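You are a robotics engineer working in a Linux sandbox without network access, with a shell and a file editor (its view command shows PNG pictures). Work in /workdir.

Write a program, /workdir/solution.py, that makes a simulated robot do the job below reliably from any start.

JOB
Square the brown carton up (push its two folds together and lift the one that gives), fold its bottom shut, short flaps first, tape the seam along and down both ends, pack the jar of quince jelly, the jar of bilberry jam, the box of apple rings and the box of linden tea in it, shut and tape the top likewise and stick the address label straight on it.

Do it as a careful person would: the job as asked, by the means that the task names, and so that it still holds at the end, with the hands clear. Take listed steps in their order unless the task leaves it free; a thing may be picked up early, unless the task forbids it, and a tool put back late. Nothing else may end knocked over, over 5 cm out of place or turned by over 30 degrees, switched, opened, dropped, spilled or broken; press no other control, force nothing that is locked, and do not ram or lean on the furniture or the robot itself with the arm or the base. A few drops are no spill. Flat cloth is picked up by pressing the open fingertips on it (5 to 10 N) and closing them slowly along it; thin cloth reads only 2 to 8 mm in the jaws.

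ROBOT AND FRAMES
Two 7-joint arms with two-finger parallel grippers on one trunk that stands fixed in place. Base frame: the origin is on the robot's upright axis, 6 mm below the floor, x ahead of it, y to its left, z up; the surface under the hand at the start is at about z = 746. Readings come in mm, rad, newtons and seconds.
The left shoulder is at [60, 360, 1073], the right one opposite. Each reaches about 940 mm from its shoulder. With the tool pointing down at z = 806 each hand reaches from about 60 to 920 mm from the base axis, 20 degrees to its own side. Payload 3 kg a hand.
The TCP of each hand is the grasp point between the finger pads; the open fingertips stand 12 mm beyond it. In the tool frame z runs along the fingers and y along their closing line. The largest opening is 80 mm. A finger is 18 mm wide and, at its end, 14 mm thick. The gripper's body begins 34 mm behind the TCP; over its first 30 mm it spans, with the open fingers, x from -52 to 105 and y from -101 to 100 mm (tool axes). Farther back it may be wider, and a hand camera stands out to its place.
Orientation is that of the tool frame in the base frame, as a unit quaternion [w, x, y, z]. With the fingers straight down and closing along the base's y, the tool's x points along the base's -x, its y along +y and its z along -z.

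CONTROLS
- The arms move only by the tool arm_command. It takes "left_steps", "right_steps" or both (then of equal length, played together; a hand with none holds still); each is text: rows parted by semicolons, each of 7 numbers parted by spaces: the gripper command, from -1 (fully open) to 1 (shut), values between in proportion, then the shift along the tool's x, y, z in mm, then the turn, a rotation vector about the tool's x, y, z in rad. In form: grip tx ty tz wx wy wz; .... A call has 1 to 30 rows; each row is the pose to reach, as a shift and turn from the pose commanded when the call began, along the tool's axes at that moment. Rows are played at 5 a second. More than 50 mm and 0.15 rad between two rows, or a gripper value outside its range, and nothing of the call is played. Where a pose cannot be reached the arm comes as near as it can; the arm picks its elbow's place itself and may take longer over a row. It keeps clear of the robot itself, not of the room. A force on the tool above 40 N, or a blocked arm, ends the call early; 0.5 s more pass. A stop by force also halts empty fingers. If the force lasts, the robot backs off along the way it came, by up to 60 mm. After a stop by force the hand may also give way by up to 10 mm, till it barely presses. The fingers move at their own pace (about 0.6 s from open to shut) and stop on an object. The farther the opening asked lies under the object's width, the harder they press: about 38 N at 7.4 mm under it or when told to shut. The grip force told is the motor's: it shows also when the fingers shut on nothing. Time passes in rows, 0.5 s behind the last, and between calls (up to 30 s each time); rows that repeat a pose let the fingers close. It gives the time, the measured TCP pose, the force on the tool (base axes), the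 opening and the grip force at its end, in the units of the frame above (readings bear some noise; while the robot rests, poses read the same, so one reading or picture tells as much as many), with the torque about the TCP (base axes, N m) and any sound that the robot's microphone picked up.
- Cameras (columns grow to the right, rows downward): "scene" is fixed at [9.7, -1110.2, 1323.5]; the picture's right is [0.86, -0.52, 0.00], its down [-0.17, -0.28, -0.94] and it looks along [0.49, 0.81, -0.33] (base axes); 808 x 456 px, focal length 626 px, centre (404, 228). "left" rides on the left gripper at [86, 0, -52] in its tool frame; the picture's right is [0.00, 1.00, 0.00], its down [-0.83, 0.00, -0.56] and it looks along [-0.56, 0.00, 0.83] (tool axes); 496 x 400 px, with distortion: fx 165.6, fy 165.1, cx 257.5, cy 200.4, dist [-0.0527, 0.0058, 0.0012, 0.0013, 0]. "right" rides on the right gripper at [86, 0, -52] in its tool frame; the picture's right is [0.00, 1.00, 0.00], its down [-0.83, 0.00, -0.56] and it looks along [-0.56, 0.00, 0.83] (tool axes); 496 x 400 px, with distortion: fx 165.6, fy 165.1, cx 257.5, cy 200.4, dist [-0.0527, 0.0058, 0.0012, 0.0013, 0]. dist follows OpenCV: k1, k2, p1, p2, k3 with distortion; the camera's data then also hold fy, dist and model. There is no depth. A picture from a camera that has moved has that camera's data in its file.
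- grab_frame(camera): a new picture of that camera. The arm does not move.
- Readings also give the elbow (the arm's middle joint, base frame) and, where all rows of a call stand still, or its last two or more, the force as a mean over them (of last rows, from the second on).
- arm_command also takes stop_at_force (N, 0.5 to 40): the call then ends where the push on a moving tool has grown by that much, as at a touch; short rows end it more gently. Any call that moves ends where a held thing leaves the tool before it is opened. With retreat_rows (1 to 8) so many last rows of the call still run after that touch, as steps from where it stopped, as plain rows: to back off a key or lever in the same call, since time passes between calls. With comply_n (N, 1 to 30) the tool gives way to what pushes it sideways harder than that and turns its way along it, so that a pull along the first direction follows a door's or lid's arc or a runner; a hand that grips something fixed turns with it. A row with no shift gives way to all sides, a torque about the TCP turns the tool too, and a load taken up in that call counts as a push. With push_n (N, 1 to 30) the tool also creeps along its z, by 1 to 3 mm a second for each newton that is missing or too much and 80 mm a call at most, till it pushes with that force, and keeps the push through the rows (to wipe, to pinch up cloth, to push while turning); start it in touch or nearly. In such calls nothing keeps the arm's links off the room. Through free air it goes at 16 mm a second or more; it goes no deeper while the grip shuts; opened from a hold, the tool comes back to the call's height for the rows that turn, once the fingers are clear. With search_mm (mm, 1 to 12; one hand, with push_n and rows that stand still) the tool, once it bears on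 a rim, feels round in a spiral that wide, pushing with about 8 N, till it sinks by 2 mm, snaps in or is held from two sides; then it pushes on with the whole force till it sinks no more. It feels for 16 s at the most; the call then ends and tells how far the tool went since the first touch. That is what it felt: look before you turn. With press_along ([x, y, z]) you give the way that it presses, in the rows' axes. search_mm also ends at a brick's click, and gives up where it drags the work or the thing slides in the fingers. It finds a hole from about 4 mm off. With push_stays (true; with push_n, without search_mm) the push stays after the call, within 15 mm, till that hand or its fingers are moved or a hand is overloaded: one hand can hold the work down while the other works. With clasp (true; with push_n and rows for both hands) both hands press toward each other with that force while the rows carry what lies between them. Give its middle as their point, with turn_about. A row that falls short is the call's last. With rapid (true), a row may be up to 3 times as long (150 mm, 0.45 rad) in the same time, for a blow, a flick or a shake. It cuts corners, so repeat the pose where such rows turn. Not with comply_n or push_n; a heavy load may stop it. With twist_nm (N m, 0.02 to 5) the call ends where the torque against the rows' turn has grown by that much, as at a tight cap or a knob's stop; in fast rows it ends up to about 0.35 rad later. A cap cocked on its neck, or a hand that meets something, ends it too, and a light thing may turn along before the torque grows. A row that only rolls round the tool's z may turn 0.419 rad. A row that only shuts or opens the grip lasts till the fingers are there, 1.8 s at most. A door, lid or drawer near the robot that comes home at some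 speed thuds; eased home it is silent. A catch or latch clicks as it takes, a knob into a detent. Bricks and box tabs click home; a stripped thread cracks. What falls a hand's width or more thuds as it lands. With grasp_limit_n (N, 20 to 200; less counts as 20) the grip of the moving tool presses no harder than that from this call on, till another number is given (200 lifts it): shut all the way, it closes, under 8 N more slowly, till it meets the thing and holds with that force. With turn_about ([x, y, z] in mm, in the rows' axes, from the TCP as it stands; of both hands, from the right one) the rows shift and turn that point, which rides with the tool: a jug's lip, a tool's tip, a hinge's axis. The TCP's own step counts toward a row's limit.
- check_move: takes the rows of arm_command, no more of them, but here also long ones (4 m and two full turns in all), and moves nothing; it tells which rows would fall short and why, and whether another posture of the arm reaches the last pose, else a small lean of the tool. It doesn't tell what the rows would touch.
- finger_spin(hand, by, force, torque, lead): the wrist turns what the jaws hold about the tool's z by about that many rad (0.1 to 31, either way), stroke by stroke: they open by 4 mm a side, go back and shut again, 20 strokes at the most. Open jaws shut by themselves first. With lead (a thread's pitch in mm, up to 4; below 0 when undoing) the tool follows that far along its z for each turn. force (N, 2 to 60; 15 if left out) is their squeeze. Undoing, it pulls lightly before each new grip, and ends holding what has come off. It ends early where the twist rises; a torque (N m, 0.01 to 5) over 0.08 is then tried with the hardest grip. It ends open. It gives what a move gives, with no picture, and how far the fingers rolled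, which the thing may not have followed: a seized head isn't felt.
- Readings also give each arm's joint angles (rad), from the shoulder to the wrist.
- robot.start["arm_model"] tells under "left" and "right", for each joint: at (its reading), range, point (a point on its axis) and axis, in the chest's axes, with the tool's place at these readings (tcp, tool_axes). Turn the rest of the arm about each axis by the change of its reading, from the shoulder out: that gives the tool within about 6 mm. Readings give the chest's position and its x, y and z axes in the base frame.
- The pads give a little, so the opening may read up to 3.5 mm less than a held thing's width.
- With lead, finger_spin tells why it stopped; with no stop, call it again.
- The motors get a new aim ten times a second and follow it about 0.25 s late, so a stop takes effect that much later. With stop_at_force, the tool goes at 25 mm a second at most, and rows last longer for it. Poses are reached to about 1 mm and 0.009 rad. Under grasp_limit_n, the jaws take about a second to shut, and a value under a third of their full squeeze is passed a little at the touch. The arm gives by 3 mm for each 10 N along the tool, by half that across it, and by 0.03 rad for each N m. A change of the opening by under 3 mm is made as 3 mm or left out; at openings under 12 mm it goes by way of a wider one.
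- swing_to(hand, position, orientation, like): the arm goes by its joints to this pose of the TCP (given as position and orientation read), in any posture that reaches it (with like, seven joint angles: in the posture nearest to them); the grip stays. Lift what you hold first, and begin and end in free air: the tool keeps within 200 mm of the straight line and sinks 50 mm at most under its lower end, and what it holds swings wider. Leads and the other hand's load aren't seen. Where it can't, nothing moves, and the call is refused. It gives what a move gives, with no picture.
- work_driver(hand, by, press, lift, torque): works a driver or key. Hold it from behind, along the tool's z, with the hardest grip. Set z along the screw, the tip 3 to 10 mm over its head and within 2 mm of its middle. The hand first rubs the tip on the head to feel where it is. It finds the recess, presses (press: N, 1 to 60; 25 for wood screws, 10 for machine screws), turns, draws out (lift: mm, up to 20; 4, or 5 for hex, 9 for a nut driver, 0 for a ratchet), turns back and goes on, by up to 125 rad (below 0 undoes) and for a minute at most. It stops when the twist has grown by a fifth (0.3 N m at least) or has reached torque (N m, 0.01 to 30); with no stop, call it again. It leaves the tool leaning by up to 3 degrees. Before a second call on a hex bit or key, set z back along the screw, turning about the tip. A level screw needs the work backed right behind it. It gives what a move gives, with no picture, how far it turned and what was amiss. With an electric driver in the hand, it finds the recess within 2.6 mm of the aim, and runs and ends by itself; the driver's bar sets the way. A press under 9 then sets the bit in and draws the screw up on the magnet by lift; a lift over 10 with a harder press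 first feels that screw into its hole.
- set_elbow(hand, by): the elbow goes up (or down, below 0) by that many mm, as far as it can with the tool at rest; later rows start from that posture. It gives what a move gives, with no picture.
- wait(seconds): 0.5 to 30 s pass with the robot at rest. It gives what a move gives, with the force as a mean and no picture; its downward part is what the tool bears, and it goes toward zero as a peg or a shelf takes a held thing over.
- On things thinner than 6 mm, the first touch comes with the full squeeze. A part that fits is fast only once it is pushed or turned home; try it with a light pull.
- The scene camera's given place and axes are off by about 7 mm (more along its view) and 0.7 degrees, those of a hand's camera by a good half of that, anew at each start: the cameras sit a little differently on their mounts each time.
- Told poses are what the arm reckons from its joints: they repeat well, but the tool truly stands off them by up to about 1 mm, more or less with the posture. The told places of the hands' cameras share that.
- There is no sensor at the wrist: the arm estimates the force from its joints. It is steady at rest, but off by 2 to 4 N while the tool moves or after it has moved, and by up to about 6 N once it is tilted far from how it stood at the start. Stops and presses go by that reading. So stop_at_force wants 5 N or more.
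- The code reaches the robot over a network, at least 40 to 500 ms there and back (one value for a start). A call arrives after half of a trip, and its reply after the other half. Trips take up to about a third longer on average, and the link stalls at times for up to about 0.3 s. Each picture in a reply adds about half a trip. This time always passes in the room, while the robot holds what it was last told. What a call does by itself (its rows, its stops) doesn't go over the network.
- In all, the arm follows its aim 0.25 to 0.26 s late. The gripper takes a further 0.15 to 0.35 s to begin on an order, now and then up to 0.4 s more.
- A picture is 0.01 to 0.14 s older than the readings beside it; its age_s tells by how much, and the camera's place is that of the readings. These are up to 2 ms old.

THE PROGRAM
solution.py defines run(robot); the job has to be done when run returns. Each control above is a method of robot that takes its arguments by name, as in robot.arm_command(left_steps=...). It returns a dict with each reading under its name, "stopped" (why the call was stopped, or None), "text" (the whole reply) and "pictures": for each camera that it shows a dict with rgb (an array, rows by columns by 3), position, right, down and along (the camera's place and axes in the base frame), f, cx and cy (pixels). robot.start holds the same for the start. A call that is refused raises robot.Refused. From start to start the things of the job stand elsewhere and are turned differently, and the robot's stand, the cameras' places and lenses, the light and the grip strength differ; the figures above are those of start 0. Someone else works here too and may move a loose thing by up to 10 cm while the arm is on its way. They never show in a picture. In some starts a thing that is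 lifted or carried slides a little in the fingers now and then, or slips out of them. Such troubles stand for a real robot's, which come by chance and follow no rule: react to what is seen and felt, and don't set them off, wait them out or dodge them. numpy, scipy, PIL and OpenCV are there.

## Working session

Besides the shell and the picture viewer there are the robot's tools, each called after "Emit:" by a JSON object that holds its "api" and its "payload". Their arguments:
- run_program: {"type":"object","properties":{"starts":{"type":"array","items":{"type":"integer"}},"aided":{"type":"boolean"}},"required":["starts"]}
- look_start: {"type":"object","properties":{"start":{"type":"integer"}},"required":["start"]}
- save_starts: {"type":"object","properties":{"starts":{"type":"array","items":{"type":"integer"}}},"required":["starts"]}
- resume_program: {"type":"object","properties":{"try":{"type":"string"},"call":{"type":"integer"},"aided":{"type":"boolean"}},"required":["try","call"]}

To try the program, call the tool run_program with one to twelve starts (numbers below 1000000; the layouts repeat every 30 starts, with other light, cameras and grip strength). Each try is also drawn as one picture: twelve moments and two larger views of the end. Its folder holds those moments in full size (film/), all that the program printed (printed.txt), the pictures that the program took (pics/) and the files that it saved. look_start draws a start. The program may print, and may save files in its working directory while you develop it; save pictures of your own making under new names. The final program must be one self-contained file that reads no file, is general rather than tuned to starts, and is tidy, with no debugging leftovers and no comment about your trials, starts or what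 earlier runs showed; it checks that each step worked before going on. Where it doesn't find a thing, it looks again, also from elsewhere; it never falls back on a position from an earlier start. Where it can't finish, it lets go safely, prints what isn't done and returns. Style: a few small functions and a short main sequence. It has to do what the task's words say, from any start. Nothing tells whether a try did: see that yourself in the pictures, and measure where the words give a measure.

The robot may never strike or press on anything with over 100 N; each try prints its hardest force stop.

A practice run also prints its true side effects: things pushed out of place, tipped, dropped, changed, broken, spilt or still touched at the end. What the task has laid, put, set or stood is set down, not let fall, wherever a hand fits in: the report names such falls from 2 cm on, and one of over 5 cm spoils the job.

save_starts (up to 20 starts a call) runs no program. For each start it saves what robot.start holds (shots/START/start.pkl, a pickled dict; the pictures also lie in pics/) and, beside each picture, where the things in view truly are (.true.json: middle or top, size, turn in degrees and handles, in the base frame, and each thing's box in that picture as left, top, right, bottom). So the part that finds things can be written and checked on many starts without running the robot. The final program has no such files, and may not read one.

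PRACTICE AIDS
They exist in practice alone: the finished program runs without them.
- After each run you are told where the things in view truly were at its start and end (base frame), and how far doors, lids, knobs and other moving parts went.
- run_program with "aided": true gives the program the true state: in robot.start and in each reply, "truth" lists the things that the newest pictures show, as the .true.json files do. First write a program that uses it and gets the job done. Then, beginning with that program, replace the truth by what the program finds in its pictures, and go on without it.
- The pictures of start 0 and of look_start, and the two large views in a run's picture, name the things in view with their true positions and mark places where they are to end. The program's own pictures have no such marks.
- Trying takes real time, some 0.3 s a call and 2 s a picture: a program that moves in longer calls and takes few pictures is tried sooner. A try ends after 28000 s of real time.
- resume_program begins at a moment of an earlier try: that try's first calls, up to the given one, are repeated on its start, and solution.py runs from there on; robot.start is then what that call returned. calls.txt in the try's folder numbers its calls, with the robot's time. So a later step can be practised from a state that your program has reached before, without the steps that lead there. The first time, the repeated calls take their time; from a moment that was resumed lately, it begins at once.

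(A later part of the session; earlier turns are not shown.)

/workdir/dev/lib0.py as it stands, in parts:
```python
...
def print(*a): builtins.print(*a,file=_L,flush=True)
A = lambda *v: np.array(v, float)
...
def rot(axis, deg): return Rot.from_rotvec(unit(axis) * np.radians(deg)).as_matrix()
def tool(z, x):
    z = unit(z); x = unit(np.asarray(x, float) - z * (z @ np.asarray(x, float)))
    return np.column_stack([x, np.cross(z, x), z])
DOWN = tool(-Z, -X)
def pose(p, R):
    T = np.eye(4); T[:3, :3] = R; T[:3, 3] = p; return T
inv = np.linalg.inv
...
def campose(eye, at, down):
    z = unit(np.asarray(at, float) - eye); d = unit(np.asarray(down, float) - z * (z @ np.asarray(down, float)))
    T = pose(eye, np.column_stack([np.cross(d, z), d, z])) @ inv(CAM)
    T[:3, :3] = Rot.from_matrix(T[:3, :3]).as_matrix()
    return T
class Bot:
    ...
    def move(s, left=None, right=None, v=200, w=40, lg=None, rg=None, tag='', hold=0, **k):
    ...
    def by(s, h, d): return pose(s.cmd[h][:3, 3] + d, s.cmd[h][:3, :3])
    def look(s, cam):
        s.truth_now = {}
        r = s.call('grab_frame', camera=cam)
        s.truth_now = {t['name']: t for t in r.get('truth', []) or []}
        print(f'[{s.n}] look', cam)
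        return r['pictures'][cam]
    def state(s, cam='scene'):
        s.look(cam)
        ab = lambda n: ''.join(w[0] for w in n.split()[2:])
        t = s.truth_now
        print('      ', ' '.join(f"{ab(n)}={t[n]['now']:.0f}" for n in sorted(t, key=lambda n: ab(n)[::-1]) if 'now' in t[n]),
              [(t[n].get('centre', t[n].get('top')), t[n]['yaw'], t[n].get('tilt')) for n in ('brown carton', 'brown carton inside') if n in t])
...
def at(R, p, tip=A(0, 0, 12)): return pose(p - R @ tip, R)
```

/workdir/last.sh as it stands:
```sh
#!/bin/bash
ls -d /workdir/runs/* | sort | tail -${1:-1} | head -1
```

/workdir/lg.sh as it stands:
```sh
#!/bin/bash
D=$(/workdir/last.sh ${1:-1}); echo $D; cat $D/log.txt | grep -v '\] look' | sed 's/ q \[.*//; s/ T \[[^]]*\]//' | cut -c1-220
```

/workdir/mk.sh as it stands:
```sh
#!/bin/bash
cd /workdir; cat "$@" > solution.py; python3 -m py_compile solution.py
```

View /workdir/tmp/m.png

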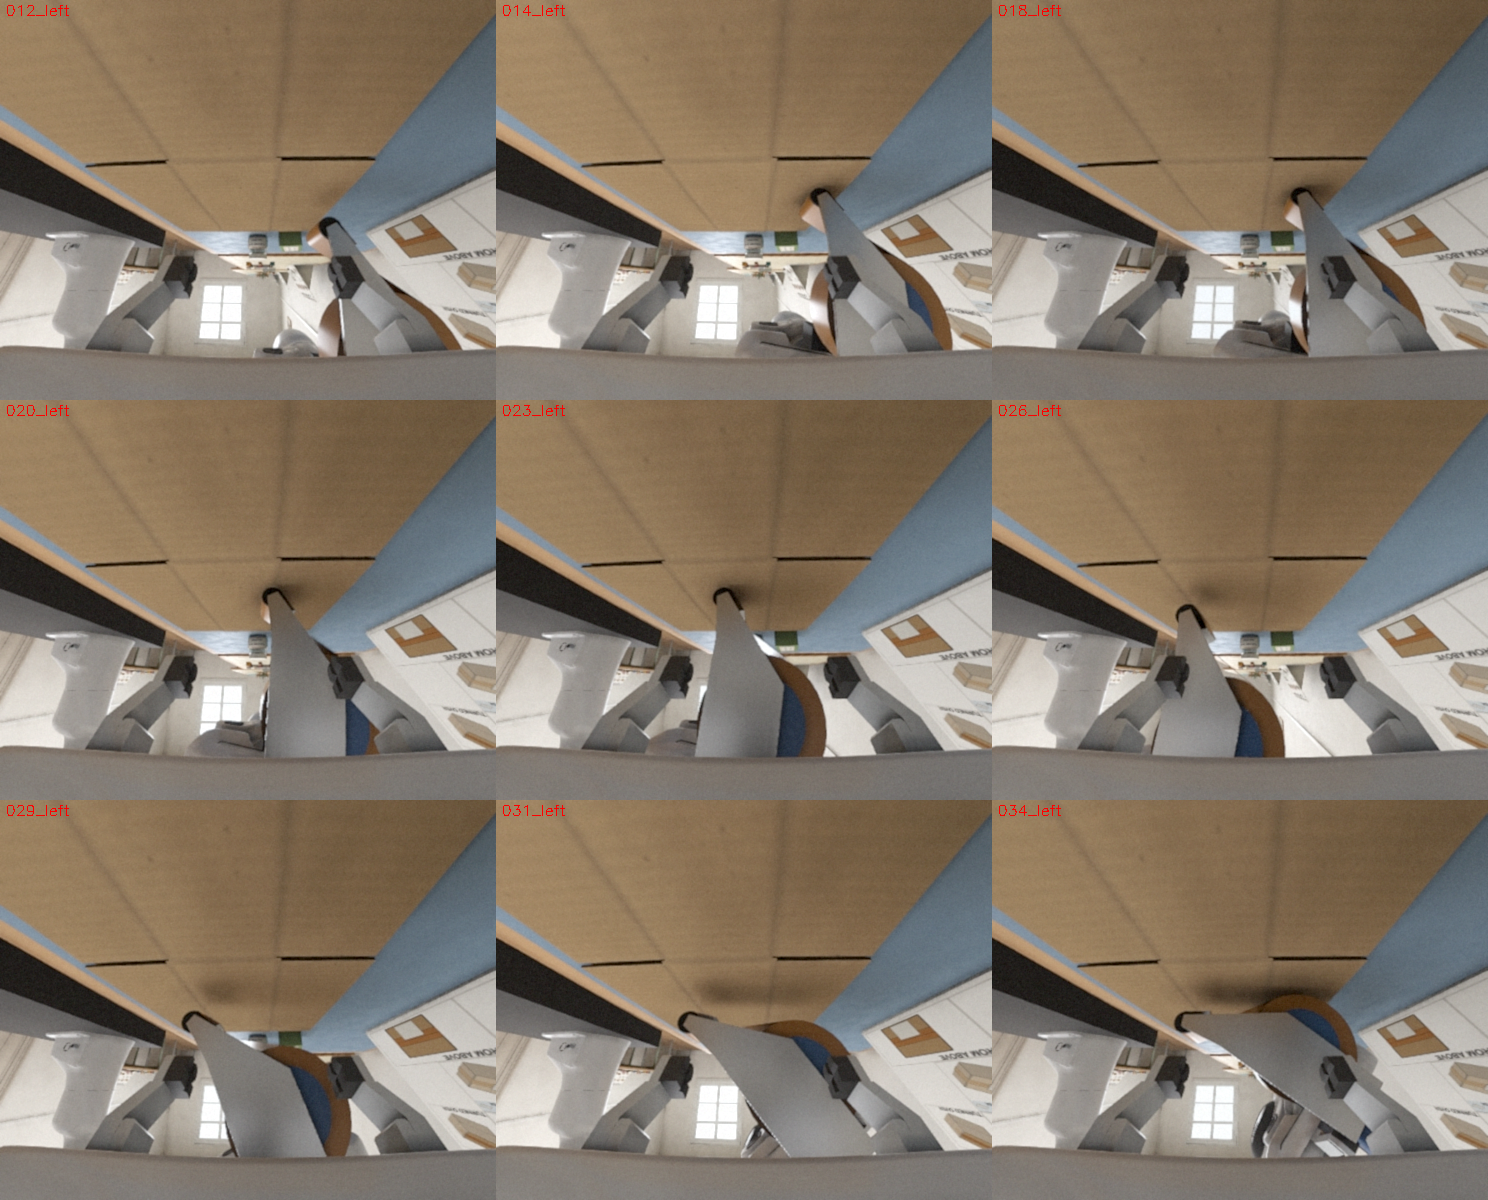

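View /workdir/runs/012_start19/film.png

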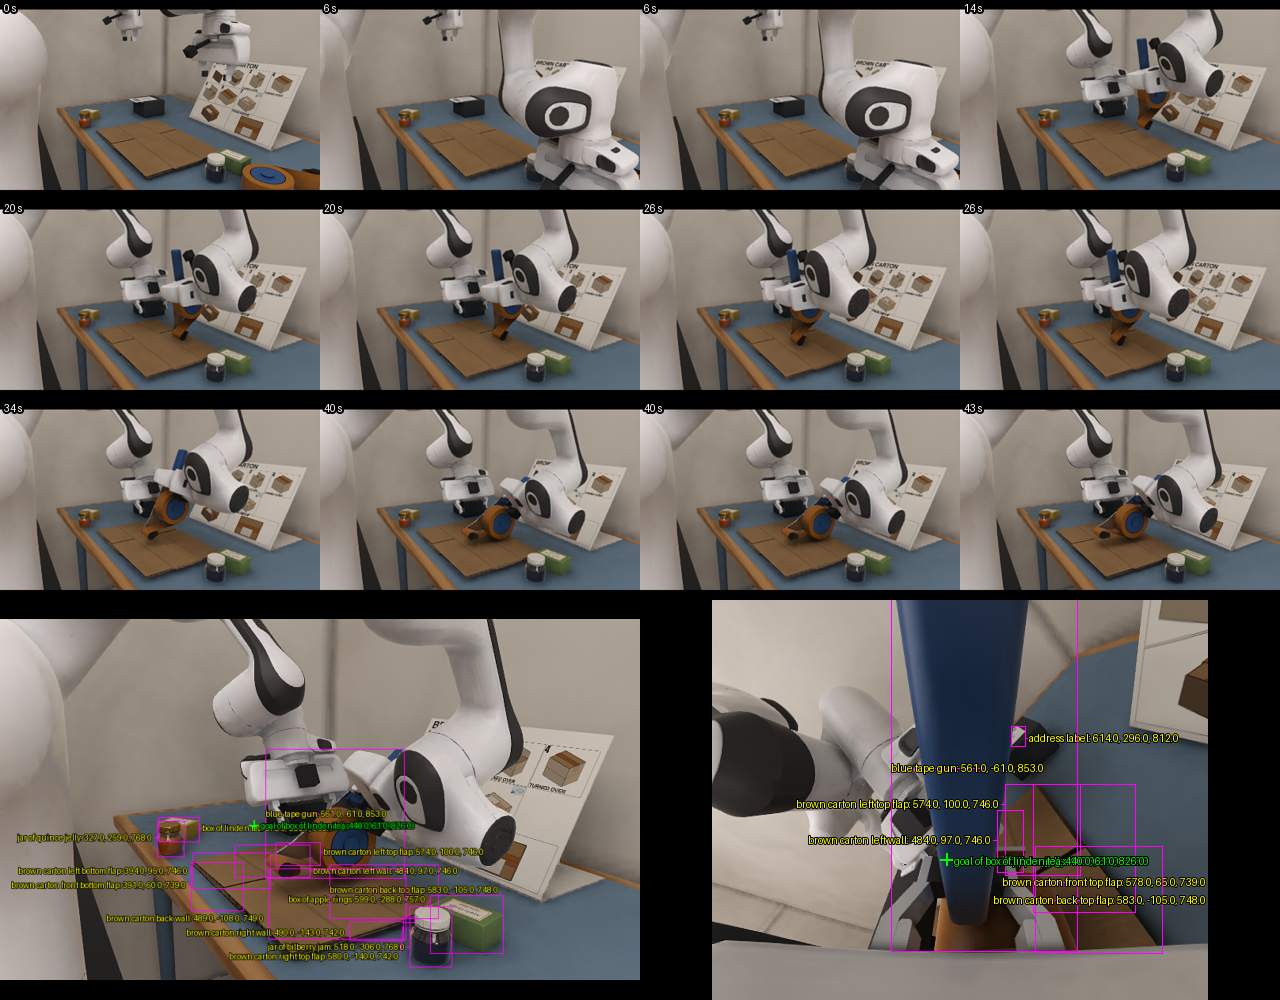

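```bash
cd /workdir && cat runs/012*/log.txt | cut -c1-330; ls runs/003*/pics runs/004*/pics
```

```text
[1] t=2.2  
      r [489.0, -457.2, 828.3] err [-0.3 -0.3  0.3] 0.4 F [0.1, 0.6, 0.8] T [-0.2, 0.25, 0.05] gap 50.0 0.0 q [-0.11, 0.2, -0.1, 2.6, 0.07, 0.35, -0.4]
[2] t=4.0  
      r [488.9, -457.0, 767.8] err [-0.4 -0.1 -0.2] 0.3 F [0.8, -0.3, 0.8] T [-0.07, 0.31, 0.12] gap 50.0 0.1 q [-0.14, 0.39, -0.06, 2.56, 0.12, 0.2, -0.43]
[3] look right
[4] t=5.7  
      r [488.6, -457.0, 767.8] err [-0.7 -0.1 -0.2] 0.1 F [-2.3, 0.2, 6.4] T [0.32, 0.51, 0.2] gap 22.1 37.8 q [-0.14, 0.39, -0.06, 2.56, 0.12, 0.2, -0.43]
[5] t=8.2  
      r [488.9, -456.6, 868.1] err [-0.4  0.3  0.1] 0.2 F [0.4, -0.1, -4.5] T [-0.07, 0.41, -0.01] gap 22.1 37.7 q [-0.1, 0.08, -0.12, 2.6, 0.01, 0.47, -0.35]
[6] look right
{'name': 'blue tape gun', 'centre': [532.0, -433.0, 866.0], 'size': [307.0, 125.0, 58.0], 'yaw': 7.0, 'tilt': 0, 'foot_top_z': [836.0, 896.0], 'handles': [[441.0, -462.0, 867.0]]}
[7] t=9.9  
      r [488.1, -457.4, 1048.1] err [-1.2 -0.5  0.1] 0.3 F [-0.9, -0.2, -3.7] T [-0.13, 0.37, 0.05] gap 22.1 38.4 q [-0.11, -0.3, -0.11, 2.46, -0.04, 0.99, -0.31]
[8] t=14.1  
      l [519.9, 28.8, 845.6] err [-0.1 -0.7 -0.2] 0.2 F [-1.3, 0.5, 1.5] T [0.14, -0.14, -0.12] gap 80.0 0.0 q [0.24, 0.41, 0.36, 2.25, 0.99, 0.36, -1.93]
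      r [592.1, -62.6, 987.9] err [ 0.2 -0.6  0.2] 0.2 F [-0.5, -1.4, -1.0] T [-0.28, -0.05, 0.04] gap 22.1 37.5 q [0.05, 0.42, 0.15, 2.11, 1.69, 1.42, 0.42]
[9] look right
{'name': 'blue tape gun', 'centre': [617.0, -61.0, 945.0], 'size': [307.0, 125.0, 58.0], 'yaw': 0.0, 'tilt': 90, 'foot_top_z': [783.0, 1108.0], 'handles': [[583.0, -61.0, 1034.0]]}
[10] look left
[11] t=16.8  STOP stopped in row 2 (right hand): the force on the tool changed by as much as was asked; the commanded pose now lies on the row's line, as far along as the tool got
      r [592.7, -62.0, 952.6] err [ 0.8 -0.   9.9] 0.2 F [-1.3, -2.0, -1.0] T [-0.08, -0.04, -0.04] gap 22.1 38.0 q [0.05, 0.5, 0.15, 2.09, 1.68, 1.42, 0.36]
[12] look left
z 24.863978826960874
[13] t=18.5  
      r [591.9, -62.0, 952.4] err [-0.  -0.   3.8] 0.4 F [-0.6, -2.0, 8.9] T [-0.27, -0.04, 0.08] gap 22.1 38.4 q [0.05, 0.5, 0.15, 2.09, 1.68, 1.42, 0.36]
[14] t=20.5  
      r [572.3, -61.8, 952.5] err [0.4 0.2 3.9] 0.9 F [1.8, -1.6, 10.2] T [-0.04, -0.33, 0.3] gap 22.1 38.2 q [0.04, 0.47, 0.15, 2.15, 1.7, 1.42, 0.32]
[15] look left
{'name': 'blue tape gun', 'centre': [598.0, -60.0, 911.0], 'size': [307.0, 125.0, 58.0], 'yaw': 1.0, 'tilt': 90, 'foot_top_z': [748.0, 1073.0], 'handles': [[563.0, -61.0, 999.0]]}
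[16] t=23.3  
      r [532.2, -61.8, 952.6] err [0.3 0.2 4. ] 0.7 F [0.8, -1.4, 10.9] T [-0.1, -0.15, 0.1] gap 22.1 38.6 q [0.04, 0.39, 0.17, 2.29, 1.72, 1.43, 0.27]
[17] look left
{'name': 'blue tape gun', 'centre': [557.0, -60.0, 911.0], 'size': [307.0, 125.0, 58.0], 'yaw': 2.0, 'tilt': 90, 'foot_top_z': [748.0, 1073.0], 'handles': [[523.0, -60.0, 1000.0]]}
[18] t=26.4  
      r [482.2, -61.6, 952.9] err [0.3 0.4 4.3] 0.8 F [0.9, -2.0, 11.7] T [-0.05, -0.33, 0.12] gap 22.1 38.5 q [0.04, 0.29, 0.19, 2.44, 1.76, 1.43, 0.21]
[19] look left
{'name': 'blue tape gun', 'centre': [507.0, -60.0, 911.0], 'size': [307.0, 125.0, 58.0], 'yaw': 1.0, 'tilt': 90, 'foot_top_z': [748.0, 1073.0], 'handles': [[473.0, -60.0, 1000.0]]}
[20] look right
[21] t=29.4  
      r [451.2, -62.5, 973.0] err [-0.7 -0.5  0.4] 0.1 F [-0.6, -1.8, -1.2] T [-0.19, 0.19, 0.09] gap 22.1 38.1 q [0.04, 0.17, 0.21, 2.55, 1.78, 1.44, 0.23]
[22] look left
[23] t=34.1  
      r [545.9, -62.2, 955.7] err [-1.1 -0.2 -0.4] 0.5 F [-0.7, -2.6, -1.4] T [-0.18, -0.16, 0.08] gap 22.1 37.2 q [0.02, 0.41, 0.18, 2.25, 1.72, 1.42, 0.82]
[24] look left
[25] t=37.2  
      r [585.3, -62.3, 925.4] err [-0.9 -0.3  0. ] 0.2 F [-0.8, -1.6, -0.7] T [-0.14, -0.15, 0.14] gap 22.1 38.2 q [0.02, 0.56, 0.17, 2.09, 1.68, 1.41, 1.1]
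[26] look left
[27] t=40.3  
      r [615.8, -62.2, 885.7] err [-0.3 -0.2  0.1] 0.2 F [-0.6, -1.9, -1.8] T [0.11, -0.11, 0.08] gap 22.1 38.2 q [0.02, 0.71, 0.17, 1.94, 1.66, 1.4, 1.36]
[28] look left
[29] t=42.8  
      r [585.3, -62.5, 895.5] err [-0.8 -0.5 -0.1] 0.2 F [0.2, -1.0, -1.0] T [-0.09, -0.33, 0.06] gap 22.1 38.2 q [0.02, 0.63, 0.18, 2.06, 1.67, 1.4, 1.32]
[30] look left
[31] look right
['jar of quince jelly', 'brown carton inside', 'jar of bilberry jam', 'box of apple rings', 'box of linden tea', 'address label', 'blue tape gun', 'brown carton left wall', 'brown carton front top flap', 'brown carton left top flap', 'brown carton back top flap', 'brown carton front bottom flap', 'brown carton back wall', 'brown
runs/003_start19/pics:
000_left.json
000_left.png
000_right.json
000_right.png
000_scene.json
000_scene.png
002_right.json
002_right.png
005_right.json
005_right.png
009_right.json
009_right.png
013_right.json
013_right.png
016_right.json
016_right.png
020_right.json
020_right.png
023_left.json
023_left.png
027_left.json
027_left.png
030_left.json
030_left.png

runs/004_start29/pics:
000_left.json
000_left.png
000_right.json
000_right.png
000_scene.json
000_scene.png
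002_right.json
002_right.png
005_right.json
005_right.png
007_scene.json
007_scene.png
008_left.json
008_left.png
009_right.json
009_right.png
012_scene.json
012_scene.png
013_right.json
013_right.png
015_scene.json
015_scene.png
017_scene.json
017_scene.png
019_scene.json
019_scene.png
021_scene.json
021_scene.png
023_scene.json
023_scene.png
025_scene.json
025_scene.png
028_scene.json
028_scene.png
```

```bash
cd /workdir && ./show.py 3 3 520 right:: left::
```

```text
(no output)
```

View /workdir/tmp/m.png

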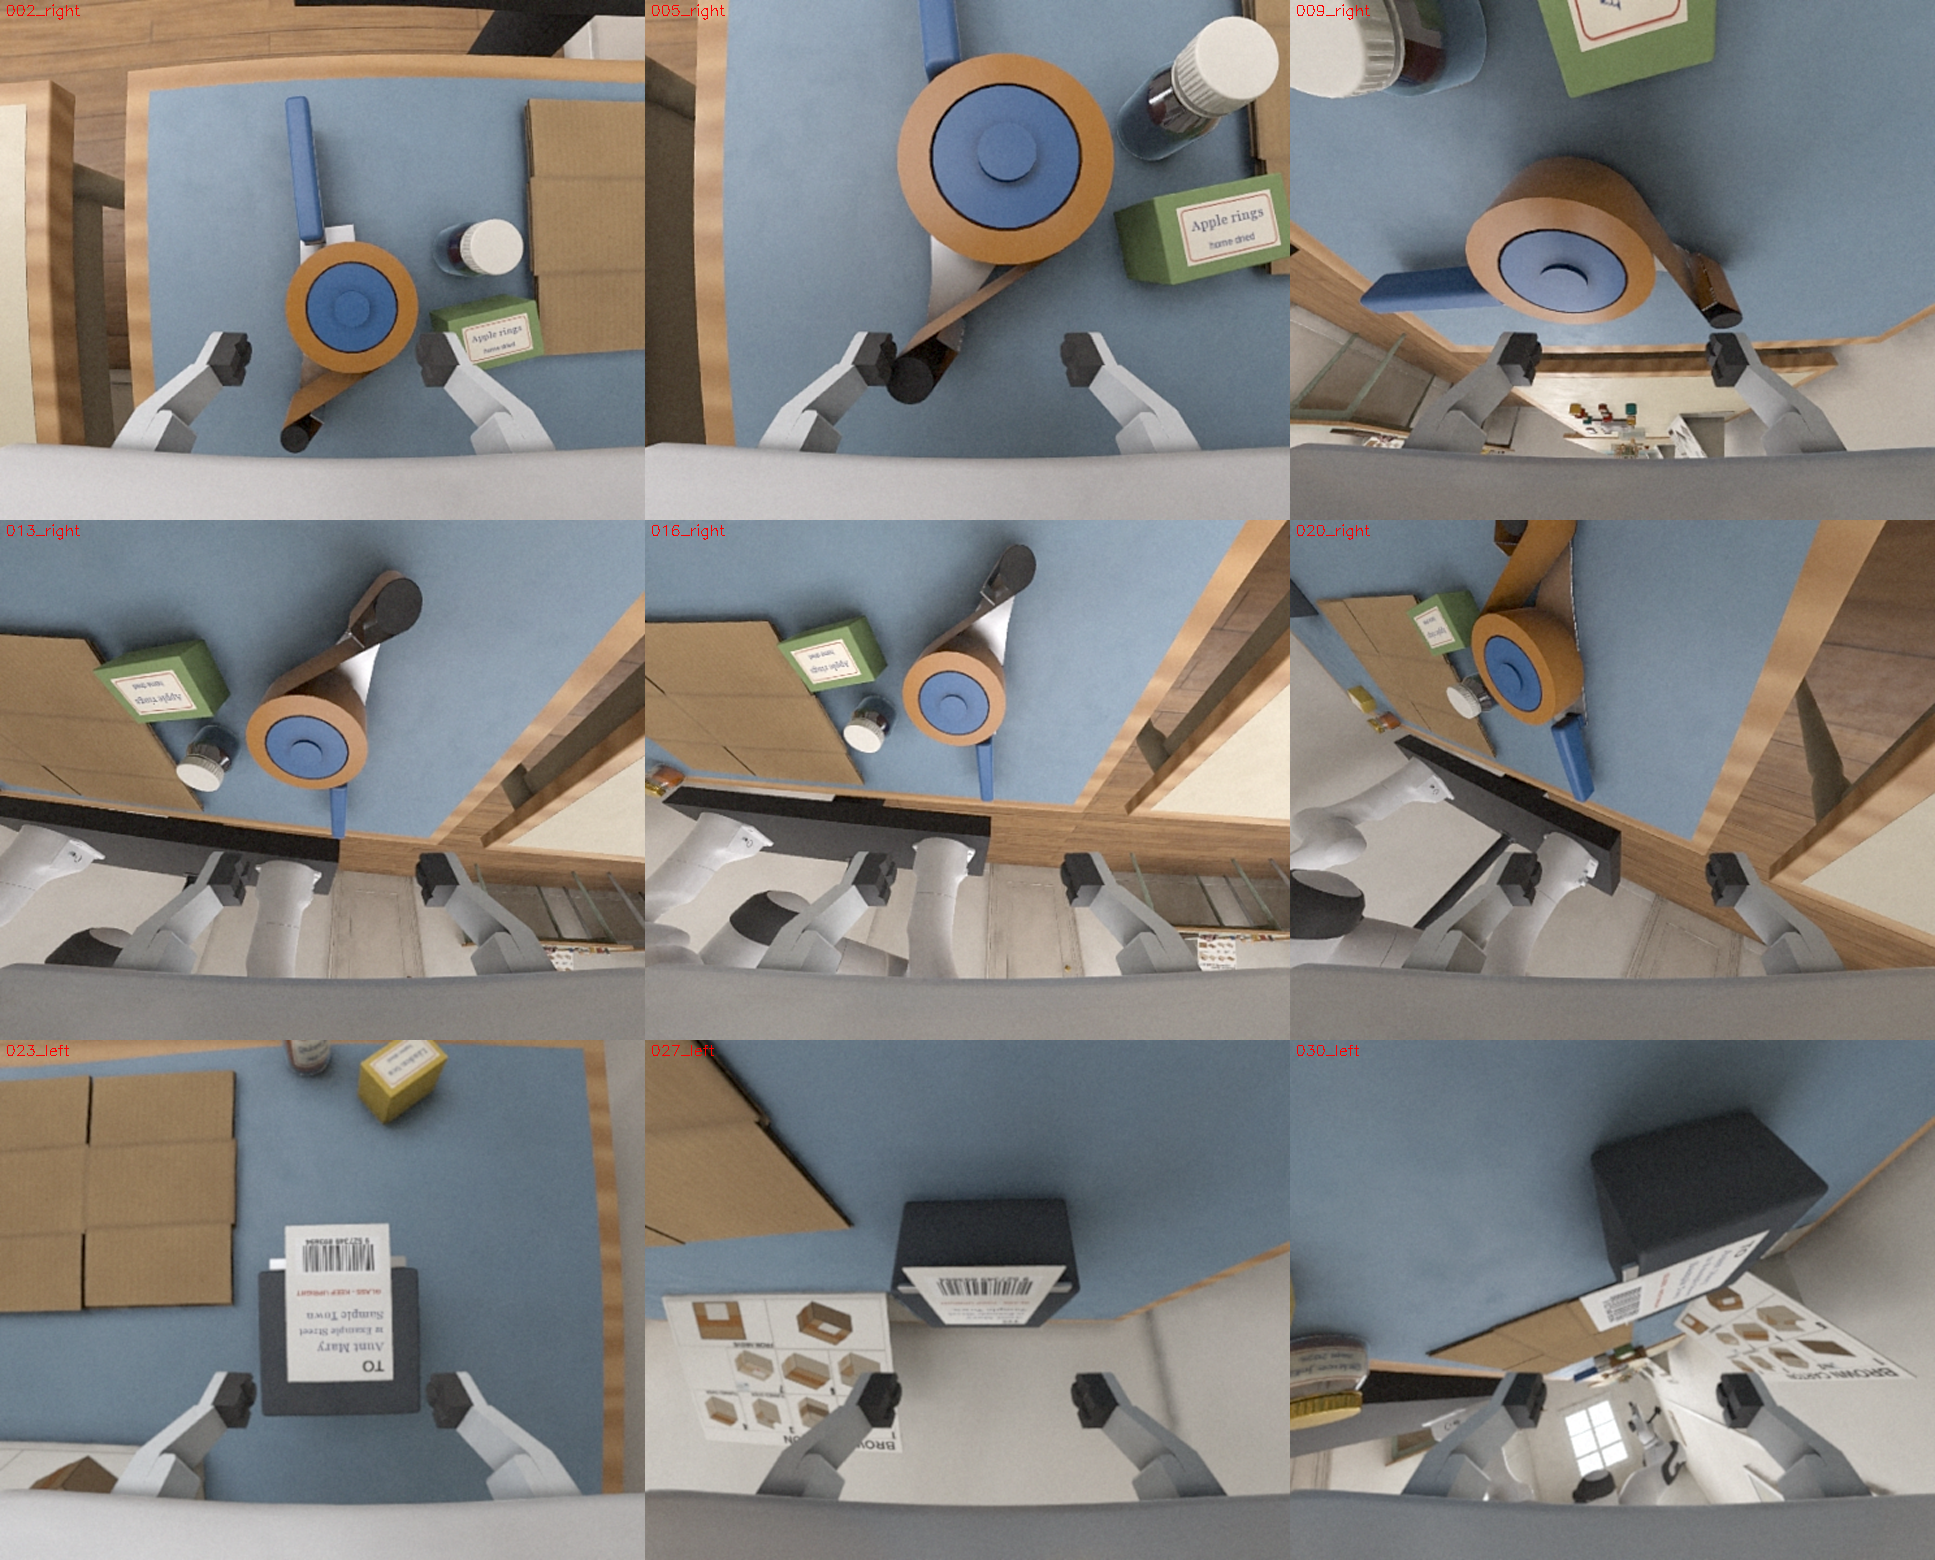

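```bash
cd /workdir && cat > dev/e5.py <<'EOF'
def run(robot):
    b = Bot(robot); zt = 737
    grip = pose([-45, -16.5, 2], DOWN)
    roller = (inv(grip) @ A(142.5, -51.5, 0, 1))[:3]
    def gun(x, z, al, y=-60): return at(rot(Y, al) @ rot(X, 90) @ DOWN, A(x, y, zt + z), roller)
    b.move(left=campose(A(520, 200, zt + 160), A(520, 0, zt + 20), Z))
    for al, y, dz in ((45, -150, 6), (60, -80, 10), (100, 0, 10)):
        b.move(right=gun(590, 45, al, y))
        b.move(right=gun(590, 24 - dz, al, y), v=20, hold=8)
        b.move(right=gun(540, 24 - dz, al, y), v=20, hold=3)
        b.move(right=gun(470, 24 - dz, al, y), v=40, hold=3)
        b.move(right=gun(460, 60, al, y), v=30, hold=3); b.look('left'); b.look('scene')
EOF
./mk.sh dev/lib0.py dev/e5.py
```

```text
(no output)
```

Emit:
{"api": "resume_program", "payload": {"try": "012_start19", "call": 8, "aided": true}}

```text
start 19: the program ran to its end; ended at 61 s after 22 calls; force stops 0; side effects: parcel gun is still touched; picture: runs/013_start19/film.png
truly, at the start (base frame, mm): jar of quince jelly middle [327.0, 259.0, 768.0], turned 126.0 degrees; brown carton inside top [440.0, 61.0, 826.0], turned -88.0 degrees; jar of bilberry jam middle [518.0, -306.0, 768.0], turned -172.0 degrees; box of apple rings middle [599.0, -288.0, 757.0], turned 12.0 degrees; box of linden tea middle [373.0, 360.0, 755.0], turned -141.0 degrees; address label middle [614.0, 296.0, 812.0], turned -88.0 degrees; brown carton right top flap middle [580.0, -140.0, 742.0], turned to -0.0 degrees (shut 90.0, open 0.0); brown carton back top flap middle [583.0, -105.0, 749.0], turned to 0.0 degrees (shut 90.0, open 0.0); brown carton right wall middle [490.0, -143.0, 742.0], turned to 2.0 degrees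 (shut 90.0, open 0.0); brown carton back wall middle [490.0, -108.0, 749.0], turned to 178.0 degrees (shut 90.0, open 0.0); blue tape gun middle [532.0, -435.0, 766.0], turned 7.0 degrees; brown carton right bottom flap middle [401.0, -145.0, 742.0], turned to -0.0 degrees (shut 90.0, open 0.0); brown carton back bottom flap middle [396.0, -110.0, 749.0], turned to 0.0 degrees (shut 90.0, open 0.0); label feeder middle [639.0, 297.0, 775.0], turned -88.0 degrees; leaflet middle [877.0, -62.0, 870.0], turned -88.0 degrees; brown carton front top flap middle [579.0, 65.0, 739.0], turned to 0.0 degrees (shut 90.0, open 0.0)
truly, at the end (base frame, mm): brown carton middle [485.0, 62.0, 739.0], turned -88.0 degrees; jar of quince jelly middle [327.0, 259.0, 768.0], turned 126.0 degrees; brown carton inside top [440.0, 61.0, 826.0], turned -88.0 degrees; jar of bilberry jam middle [518.0, -306.0, 768.0], turned -172.0 degrees; box of apple rings middle [599.0, -288.0, 757.0], turned 12.0 degrees; box of linden tea middle [373.0, 360.0, 755.0], turned -141.0 degrees; address label middle [614.0, 296.0, 812.0], turned -88.0 degrees; blue tape gun middle [536.0, -1.0, 928.0], turned -180.0 degrees; brown carton left wall middle [484.0, 97.0, 746.0], turned to 2.0 degrees (shut 90.0, open 0.0); brown carton left top flap middle [574.0, 100.0, 746.0], turned to -0.0 degrees (shut 90.0, open 0.0); brown carton front top flap middle [579.0, 65.0, 739.0], turned to 0.0 degrees (shut 90.0, open 0.0); brown carton left bottom flap middle [394.0, 95.0, 746.0], turned to -0.0 degrees (shut 90.0, open 0.0); brown carton front bottom flap middle [391.0, 60.0, 739.0], turned to 0.0 degrees (shut 90.0, open 0.0); brown carton back wall middle [489.0, -108.0, 749.0], turned to 178.0 degrees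 (shut 90.0, open 0.0); brown carton back top flap middle [583.0, -105.0, 748.0], turned to 0.4 degrees (shut 90.0, open 0.0); label feeder middle [639.0, 297.0, 775.0], turned -88.0 degrees
truly, parts that move: brown carton right top flap turns from 90 (shut) to 0 (open) degrees: -0 at the start, -0 to -0 on the way, -0 at the end; brown carton back top flap turns from 90 (shut) to 0 (open) degrees: 0 at the start, 0 to 0.5 on the way, 0.4 at the end; brown carton right wall turns from 90 (shut) to 0 (open) degrees: 2 at the start, 2 to 2 on the way, 2 at the end; brown carton back wall turns from 90 (shut) to 0 (open) degrees: 178 at the start, 178 to 178 on the way, 178 at the end; brown carton right bottom flap turns from 90 (shut) to 0 (open) degrees: -0 at the start, -0 to -0 on the way, 0 at the end; brown carton back bottom flap turns from 90 (shut) to 0 (open) degrees: 0 at the start, 0 to 0 on the way, 0 at the end; brown carton front top flap turns from 90 (shut) to 0 (open) degrees: 0 at the start, 0 to 0 on the way, 0 at the end; brown carton left top flap turns from 90 (shut) to 0 (open) degrees: 0 at the start, 0 to 0 on the way, -0 at the end
```

```bash
cd /workdir && ./lg.sh; ./show.py -1 2 400 all::
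```

```text
/workdir/runs/013_start19
[1] t=15.1  
      l [520.3, 102.0, 878.8] err [ 0.3  0.9 -0.2] 0.3 F [-1.3, -0.6, 0.1] gap 80.0 0.0
[2] t=16.7  
      r [481.5, -151.7, 939.2] err [-0.7  0.3 -0.1] 0.5 F [-1.2, -2.0, -0.3] gap 22.1 37.7
[3] t=20.3  
      r [482.1, -151.9, 913.9] err [-0.1  0.1  1.6] 0.8 F [-1.9, -1.8, 7.2] gap 21.8 37.9
[4] t=24.1  
      r [432.1, -151.9, 913.5] err [-0.1  0.1  1.2] 1.1 F [0.6, -2.7, 6.2] gap 21.8 38.1
[5] t=27.0  
      r [361.8, -152.4, 913.7] err [-0.4 -0.4  1.4] 0.9 F [-0.6, -1.7, 6.1] gap 21.8 37.9
[6] t=29.8  
      r [352.0, -152.0, 954.9] err [-0.2  0.   0.6] 0.2 F [-0.1, -2.4, -1.2] gap 22.1 38.0
[9] t=31.9  
      r [526.2, -81.5, 962.1] err [-0.4  0.5  0.2] 0.3 F [-0.4, -1.6, -1.7] gap 22.1 38.4
[10] t=35.6  
      r [526.8, -81.5, 937.6] err [0.2 0.5 6.7] 2.1 F [-3.3, -3.1, 17.5] gap 21.8 38.1
[11] t=39.4  
      r [478.0, -81.9, 935.9] err [1.4 0.1 5. ] 2.3 F [1.3, -2.6, 11.4] gap 22.3 38.4
[12] t=42.4  
      r [408.2, -81.9, 935.4] err [1.6 0.1 4.5] 2.4 F [1.2, -2.3, 12.9] gap 22.3 37.7
[13] t=45.2  
      r [396.6, -82.1, 977.0] err [ 0.  -0.1  0.1] 0.4 F [-0.5, -2.5, -1.2] gap 22.1 38.0
[16] t=47.5  
      r [656.9, -1.5, 959.8] err [-0.1  0.5 -0.8] 0.3 F [-0.1, -2.2, -1.6] gap 22.1 38.0
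[17] t=51.3  
      r [658.0, -0.8, 937.5] err [1.  1.2 7.9] 1.3 F [1.5, -1.2, 16.5] gap 22.3 37.8
[18] t=55.1  
      r [607.8, -1.3, 935.8] err [0.8 0.7 6.2] 1.6 F [1.9, -1.5, 14.0] gap 22.5 37.6
[19] t=58.1  
      r [537.9, -0.9, 935.1] err [0.9 1.1 5.5] 1.6 F [1.9, -1.9, 14.3] gap 22.7 37.8
[20] t=60.9  
      r [526.9, -1.6, 975.9] err [-0.1  0.4  0.3] 0.2 F [-0.3, -3.0, -0.8] gap 22.1 38.4
```

View /workdir/tmp/m.png

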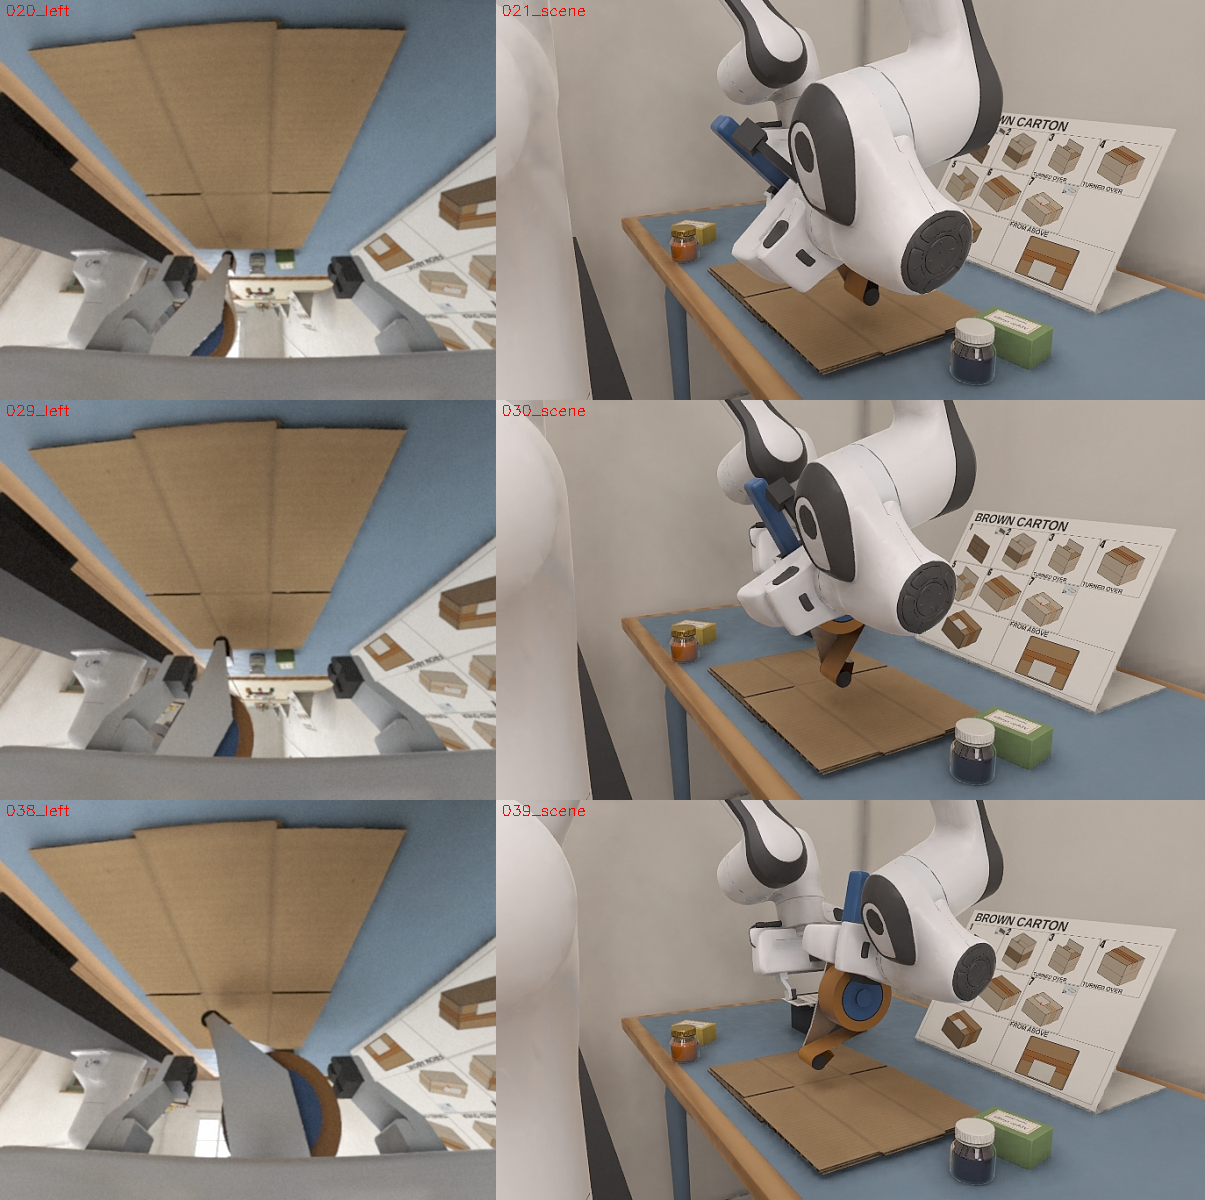

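```bash
cd /workdir && for r in 005 010 011; do echo "== $r"; sed -n '/^def run/,$p' runs/${r}_*/solution.py; tail -3 runs/${r}_*/calls.txt; done; tail -12 runs/011*/log.txt | cut -c1-300; ./show.py 11 2 400 scene:-2:
```

```text
== 005
def run(robot):
    b = Bot(robot)
    zt = b.truth['jar of bilberry jam']['foot_top_z'][0]
    ci = b.truth['brown carton inside']
    R = rot(Z, ci['yaw'] + 90); u, v = R[:, 0], R[:, 1]   # u: toward top, v: left
    c = A(*ci['top'][:2], zt) + 44.5 * u
    RL = lambda t: R @ rot(X, -t) @ tool(-Z, Y)
    RR = R @ rot(X, 12) @ tool(-Z, -Y)
    tip = A(-9, 0, 12)
    def at(Rr, y, z): return pose(c + v * y + Z * z - Rr @ tip, Rr)
    b.move(left=[at(RL(0), 135, 100), at(RL(0), 135, 2)], right=[at(RR, -300, 100), at(RR, -300, 5)], lg=50, rg=50)
    b.look('left'); b.look('right')
    b.move(left=at(RL(0), 120, 2))
    b.move(right=at(RR, -270, 5), stop_at_force=10, v=10)
    b.state()
    y0 = (b.meas('right')[:3, 3] + RR @ tip - c) @ v
    print('y0', y0)
    b.move(right=at(RR, y0 + 4, 5), left=b.cmd['left'], v=10, hold=2); b.state('right')
    r = 166; cy = y0 + r + 4
    def arc(t): return at(RR, cy - r * np.cos(np.radians(t)), -1 + r * np.sin(np.radians(t)) - t / 9)
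    t0 = 2
    for t1 in (6, 12, 20, 45, 70, 90):
        ts = np.linspace(t0, t1, 6)[1:]
        b.move(right=[arc(t) for t in ts], left=[at(RL(t / 3), 120, 2 + 18 * np.sin(np.radians(t / 3))) for t in ts], tag=f'arc {t1}', hold=2); t0 = t1
        b.state()
    b.move(right=b.by('right', -v * 40), v=30); b.state()
    b.call('wait', seconds=5); b.state()
22 32.0 s grab_frame
23 38.0 s wait
24 38.4 s grab_frame
== 010
def run(robot):
    b = Bot(robot)
    zt = 733
    R = rot(Z, 2); u, v = R[:, 0], R[:, 1]
    c = A(555, 139, zt)
    RR = lambda t: R @ rot(X, t) @ DOWN
    RL = lambda t: R @ rot(X, -t) @ tool(-Z, Y)
    def at(Rr, y, z, tip=A(-9, 0, 12), x=0): return pose(c + u * x + v * y + Z * z - Rr @ tip, Rr)
    g = 65
    def wall(t, r, tilt, dy=0, dz=0): return at(RR(tilt), dy - 120 - r * cd(t) - 4 * sd(t), dz + 4 + r * sd(t) - 4 * cd(t), A(0, -g / 2, 12))
    b.move(right=[wall(35, 130, 30, -60, 60), wall(35, 130, 60, -50, -5), wall(35, 130, 60, 0, -3)], left=at(RL(10), 122, 7), rg=g, v=100); b.state()
    ts = (45, 55, 65, 75, 85, 92)
    b.move(right=[wall(t, 130, 60 - (t - 35) / 57 * 15) for t in ts], left=[at(RL(a), 121 + a / 10, 3 + 18 * sd(a)) for a in (12, 16, 22, 28, 35, 38)], v=60, hold=2); b.state()
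    b.move(right=wall(92, 130, 45, 0, -7), v=20, hold=2); b.state()
    b.move(left=b.by('left', A(0, 15, 0)), right=b.cmd['right'], v=20, hold=2); b.state()
    b.move(left=b.by('left', A(0, 40, 120))); b.state()
    # left bottom flap, pushed in with a level shut hand
    H = R @ rot(X, -80) @ DOWN
    H = H @ rot(Z, -90)
    print(H)
    b.move(left=[at(RL(80), 200, 150, x=-100, tip=A(0, 0, 12))], lg=0); b.look('left')
    b.move(left=[at(RL(80), 135, 120, x=-80, tip=A(0, 0, 12)), at(RL(80), 85, 120, x=-70, tip=A(0, 0, 12))], v=50, hold=2); b.state()
    b.move(left=[at(RL(80), 160, 120, x=-80, tip=A(0, 0, 12))], v=50); b.state()
36 56.0 s grab_frame
37 57.8 s arm_command
38 58.2 s grab_frame
== 011
def run(robot):
    b = Bot(robot)
    zt = 733
    R = rot(Z, 2); u, v = R[:, 0], R[:, 1]
    c = A(555, 140, zt)
    def at(Rr, x, y, z, tip=A(0, 0, 12)): return pose(c + u * x + v * y + Z * z - Rr @ tip, Rr)
    H0 = R @ rot(X, -80) @ DOWN
    H = lambda a: R @ rot(Z, a) @ rot(X, -80) @ tool(-Z, -Y)
    b.move(left=[at(H0, -50, 200, 190), at(H(0), -100, 160, 110)], lg=0); b.look('left')
    def flap(t, r=50): return at(H(t * 0.7), -46.5 - r * cd(t) - 4 * sd(t), 120 - r * sd(t) + 4 * cd(t), 100)
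    for t1 in (20, 45, 90):
        b.move(left=[flap(t) for t in np.linspace(-10, t1, 5)], v=60, hold=1); b.state()
        b.move(left=[flap(t) for t in np.linspace(t1, -10, 4)[1:]], v=60); b.state()
    b.call('wait', seconds=10); b.state()
    b.move(left=[flap(t) for t in np.linspace(-10, 115, 7)], v=60, hold=1); b.state()
    b.move(left=[flap(t) for t in np.linspace(115, 10, 5)[1:]], v=60); b.state()
    b.move(right=b.by('right', A(0, -100, 40)), v=40); b.state()
51 96.0 s grab_frame
52 99.8 s arm_command
53 100.2 s grab_frame
[17] t=91.7  
      l [511.0, 213.6, 835.1] err [-0.8  0.1  0. ] 0.3 F [-4.4, 4.7, -1.3] T [-0.02, -0.34, -0.47] gap 0.0 31.3 q [-1.17, 1.18, 1.01, 2.73, 2.85, 1.35, -1.01]
[18] look scene
       bbf=2 fbf=0 lbf=81 rbf=-0 btf=0 ftf=1 ltf=0 rtf=-0 bw=92 lw=88 rw=88 []
[19] t=95.5  
      l [452.7, 263.0, 835.2] err [-0.1 -0.5  0.1] 0.4 F [-0.2, 1.1, 1.9] T [0.05, -0.19, -0.2] gap 0.0 31.9 q [-1.32, 0.82, 0.98, 2.56, 1.01, 0.82, 0.37]
[20] look scene
       bbf=2 fbf=0 lbf=43 rbf=-0 btf=0 ftf=1 ltf=0 rtf=-0 bw=92 lw=88 rw=88 []
[21] t=99.8  
      r [558.0, -65.8, 932.8] err [-0.3 -0.1 -2.6] 1.0 F [1.9, 2.6, -1.0] T [0.08, 0.26, 0.06] gap 65.1 0.0 q [0.32, 0.25, 0.09, 2.21, 1.18, 0.77, -0.57]
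[22] look scene
       bbf=2 fbf=-2 lbf=43 rbf=-0 btf=0 ftf=1 ltf=0 rtf=-0 bw=95 lw=85 rw=85 []
```

View /workdir/tmp/m.png

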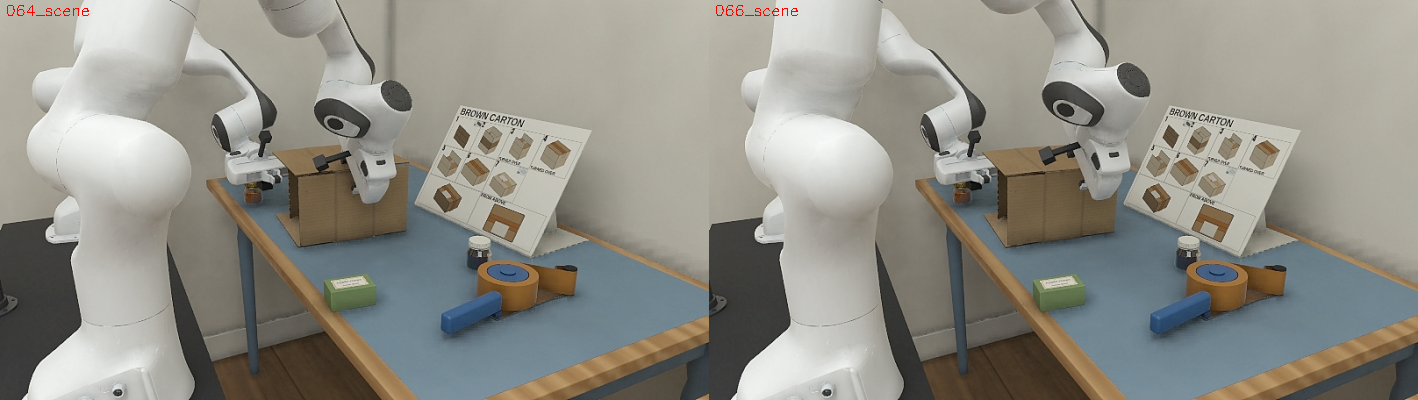

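```bash
cd /workdir && cat >> dev/lib0.py <<'EOF'
def box_frame(b, cams=('scene',)):
    """carton frame from truth: origin mid of walls, x along the seam (to left wall), z toward bottom"""
    P = {'left bottom': (120, 0, 46.5), 'right bottom': (-120, 0, 46.5), 'left top': (120, 0, -46.5), 'right top': (-120, 0, -46.5),
         'front bottom': (0, 85, 50.5), 'back bottom': (0, -85, 50.5), 'front top': (0, 85, -50.5), 'back top': (0, -85, -50.5)}
    got = {}
    for c in cams:
        b.state(c)
        for n in P:
            t = b.truth_now.get('brown carton ' + n + ' flap')
            if t: got[n] = t['pivot']
    a = np.array([P[n] for n in got], float); w = np.array(list(got.values()), float)
    R = Rot.align_vectors(w - w.mean(0), a - a.mean(0))[0].as_matrix()
    T = pose(w.mean(0) - R @ a.mean(0), R)
    print('box', T[:3, 3], np.round(R.T, 3).tolist(), len(got), np.abs(a @ R.T + T[:3, 3] - w).max().round(1))
    return T
EOF
cat > dev/e6.py <<'EOF'
def run(robot):
    b = Bot(robot); zt = 733
    B = box_frame(b, ('scene', 'left'))
    yaw = np.degrees(np.arctan2(B[1, 0], B[0, 0])) - 90
    c = B[:3, 3].copy()
    def hands(c, yaw, roll, half):
        R = rot(Z, yaw) @ rot(Y, roll)
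        return dict(left=at(R @ tool(-Y, Z), c + R @ Y * half), right=at(R @ tool(Y, Z), c - R @ Y * half))
    def path(l): return {h: [x[h] for x in l] for h in ('left', 'right')}
    c[2] = zt + 105
    b.move(left=b.by('left', A(0, 60, 60)), right=b.by('right', A(0, -20, 20)), lg=80, rg=80)
    b.move(**path([hands(c + Z * 60, yaw, -45, 160), hands(c, yaw, -45, 150)])); b.state()
    b.move(**hands(c, yaw, -45, 124), v=20, hold=2); b.state()
    b.move(**hands(c, yaw, -45, 120), v=20, hold=2); b.state()
    d = A(540, 60, zt + 180)
    b.move(**path([hands(A(*c[:2], zt + 180), yaw, -45, 120), hands(d, 0, 45, 120)]), v=100, hold=2); B = box_frame(b)
    d[2] = zt + 136
    b.move(**hands(d, 0, 45, 120), v=50, hold=2); b.state()
    b.move(**hands(d, 0, 45, 160), v=50, hold=2); box_frame(b)
EOF
./mk.sh dev/lib0.py dev/e6.py
```

```text
(no output)
```

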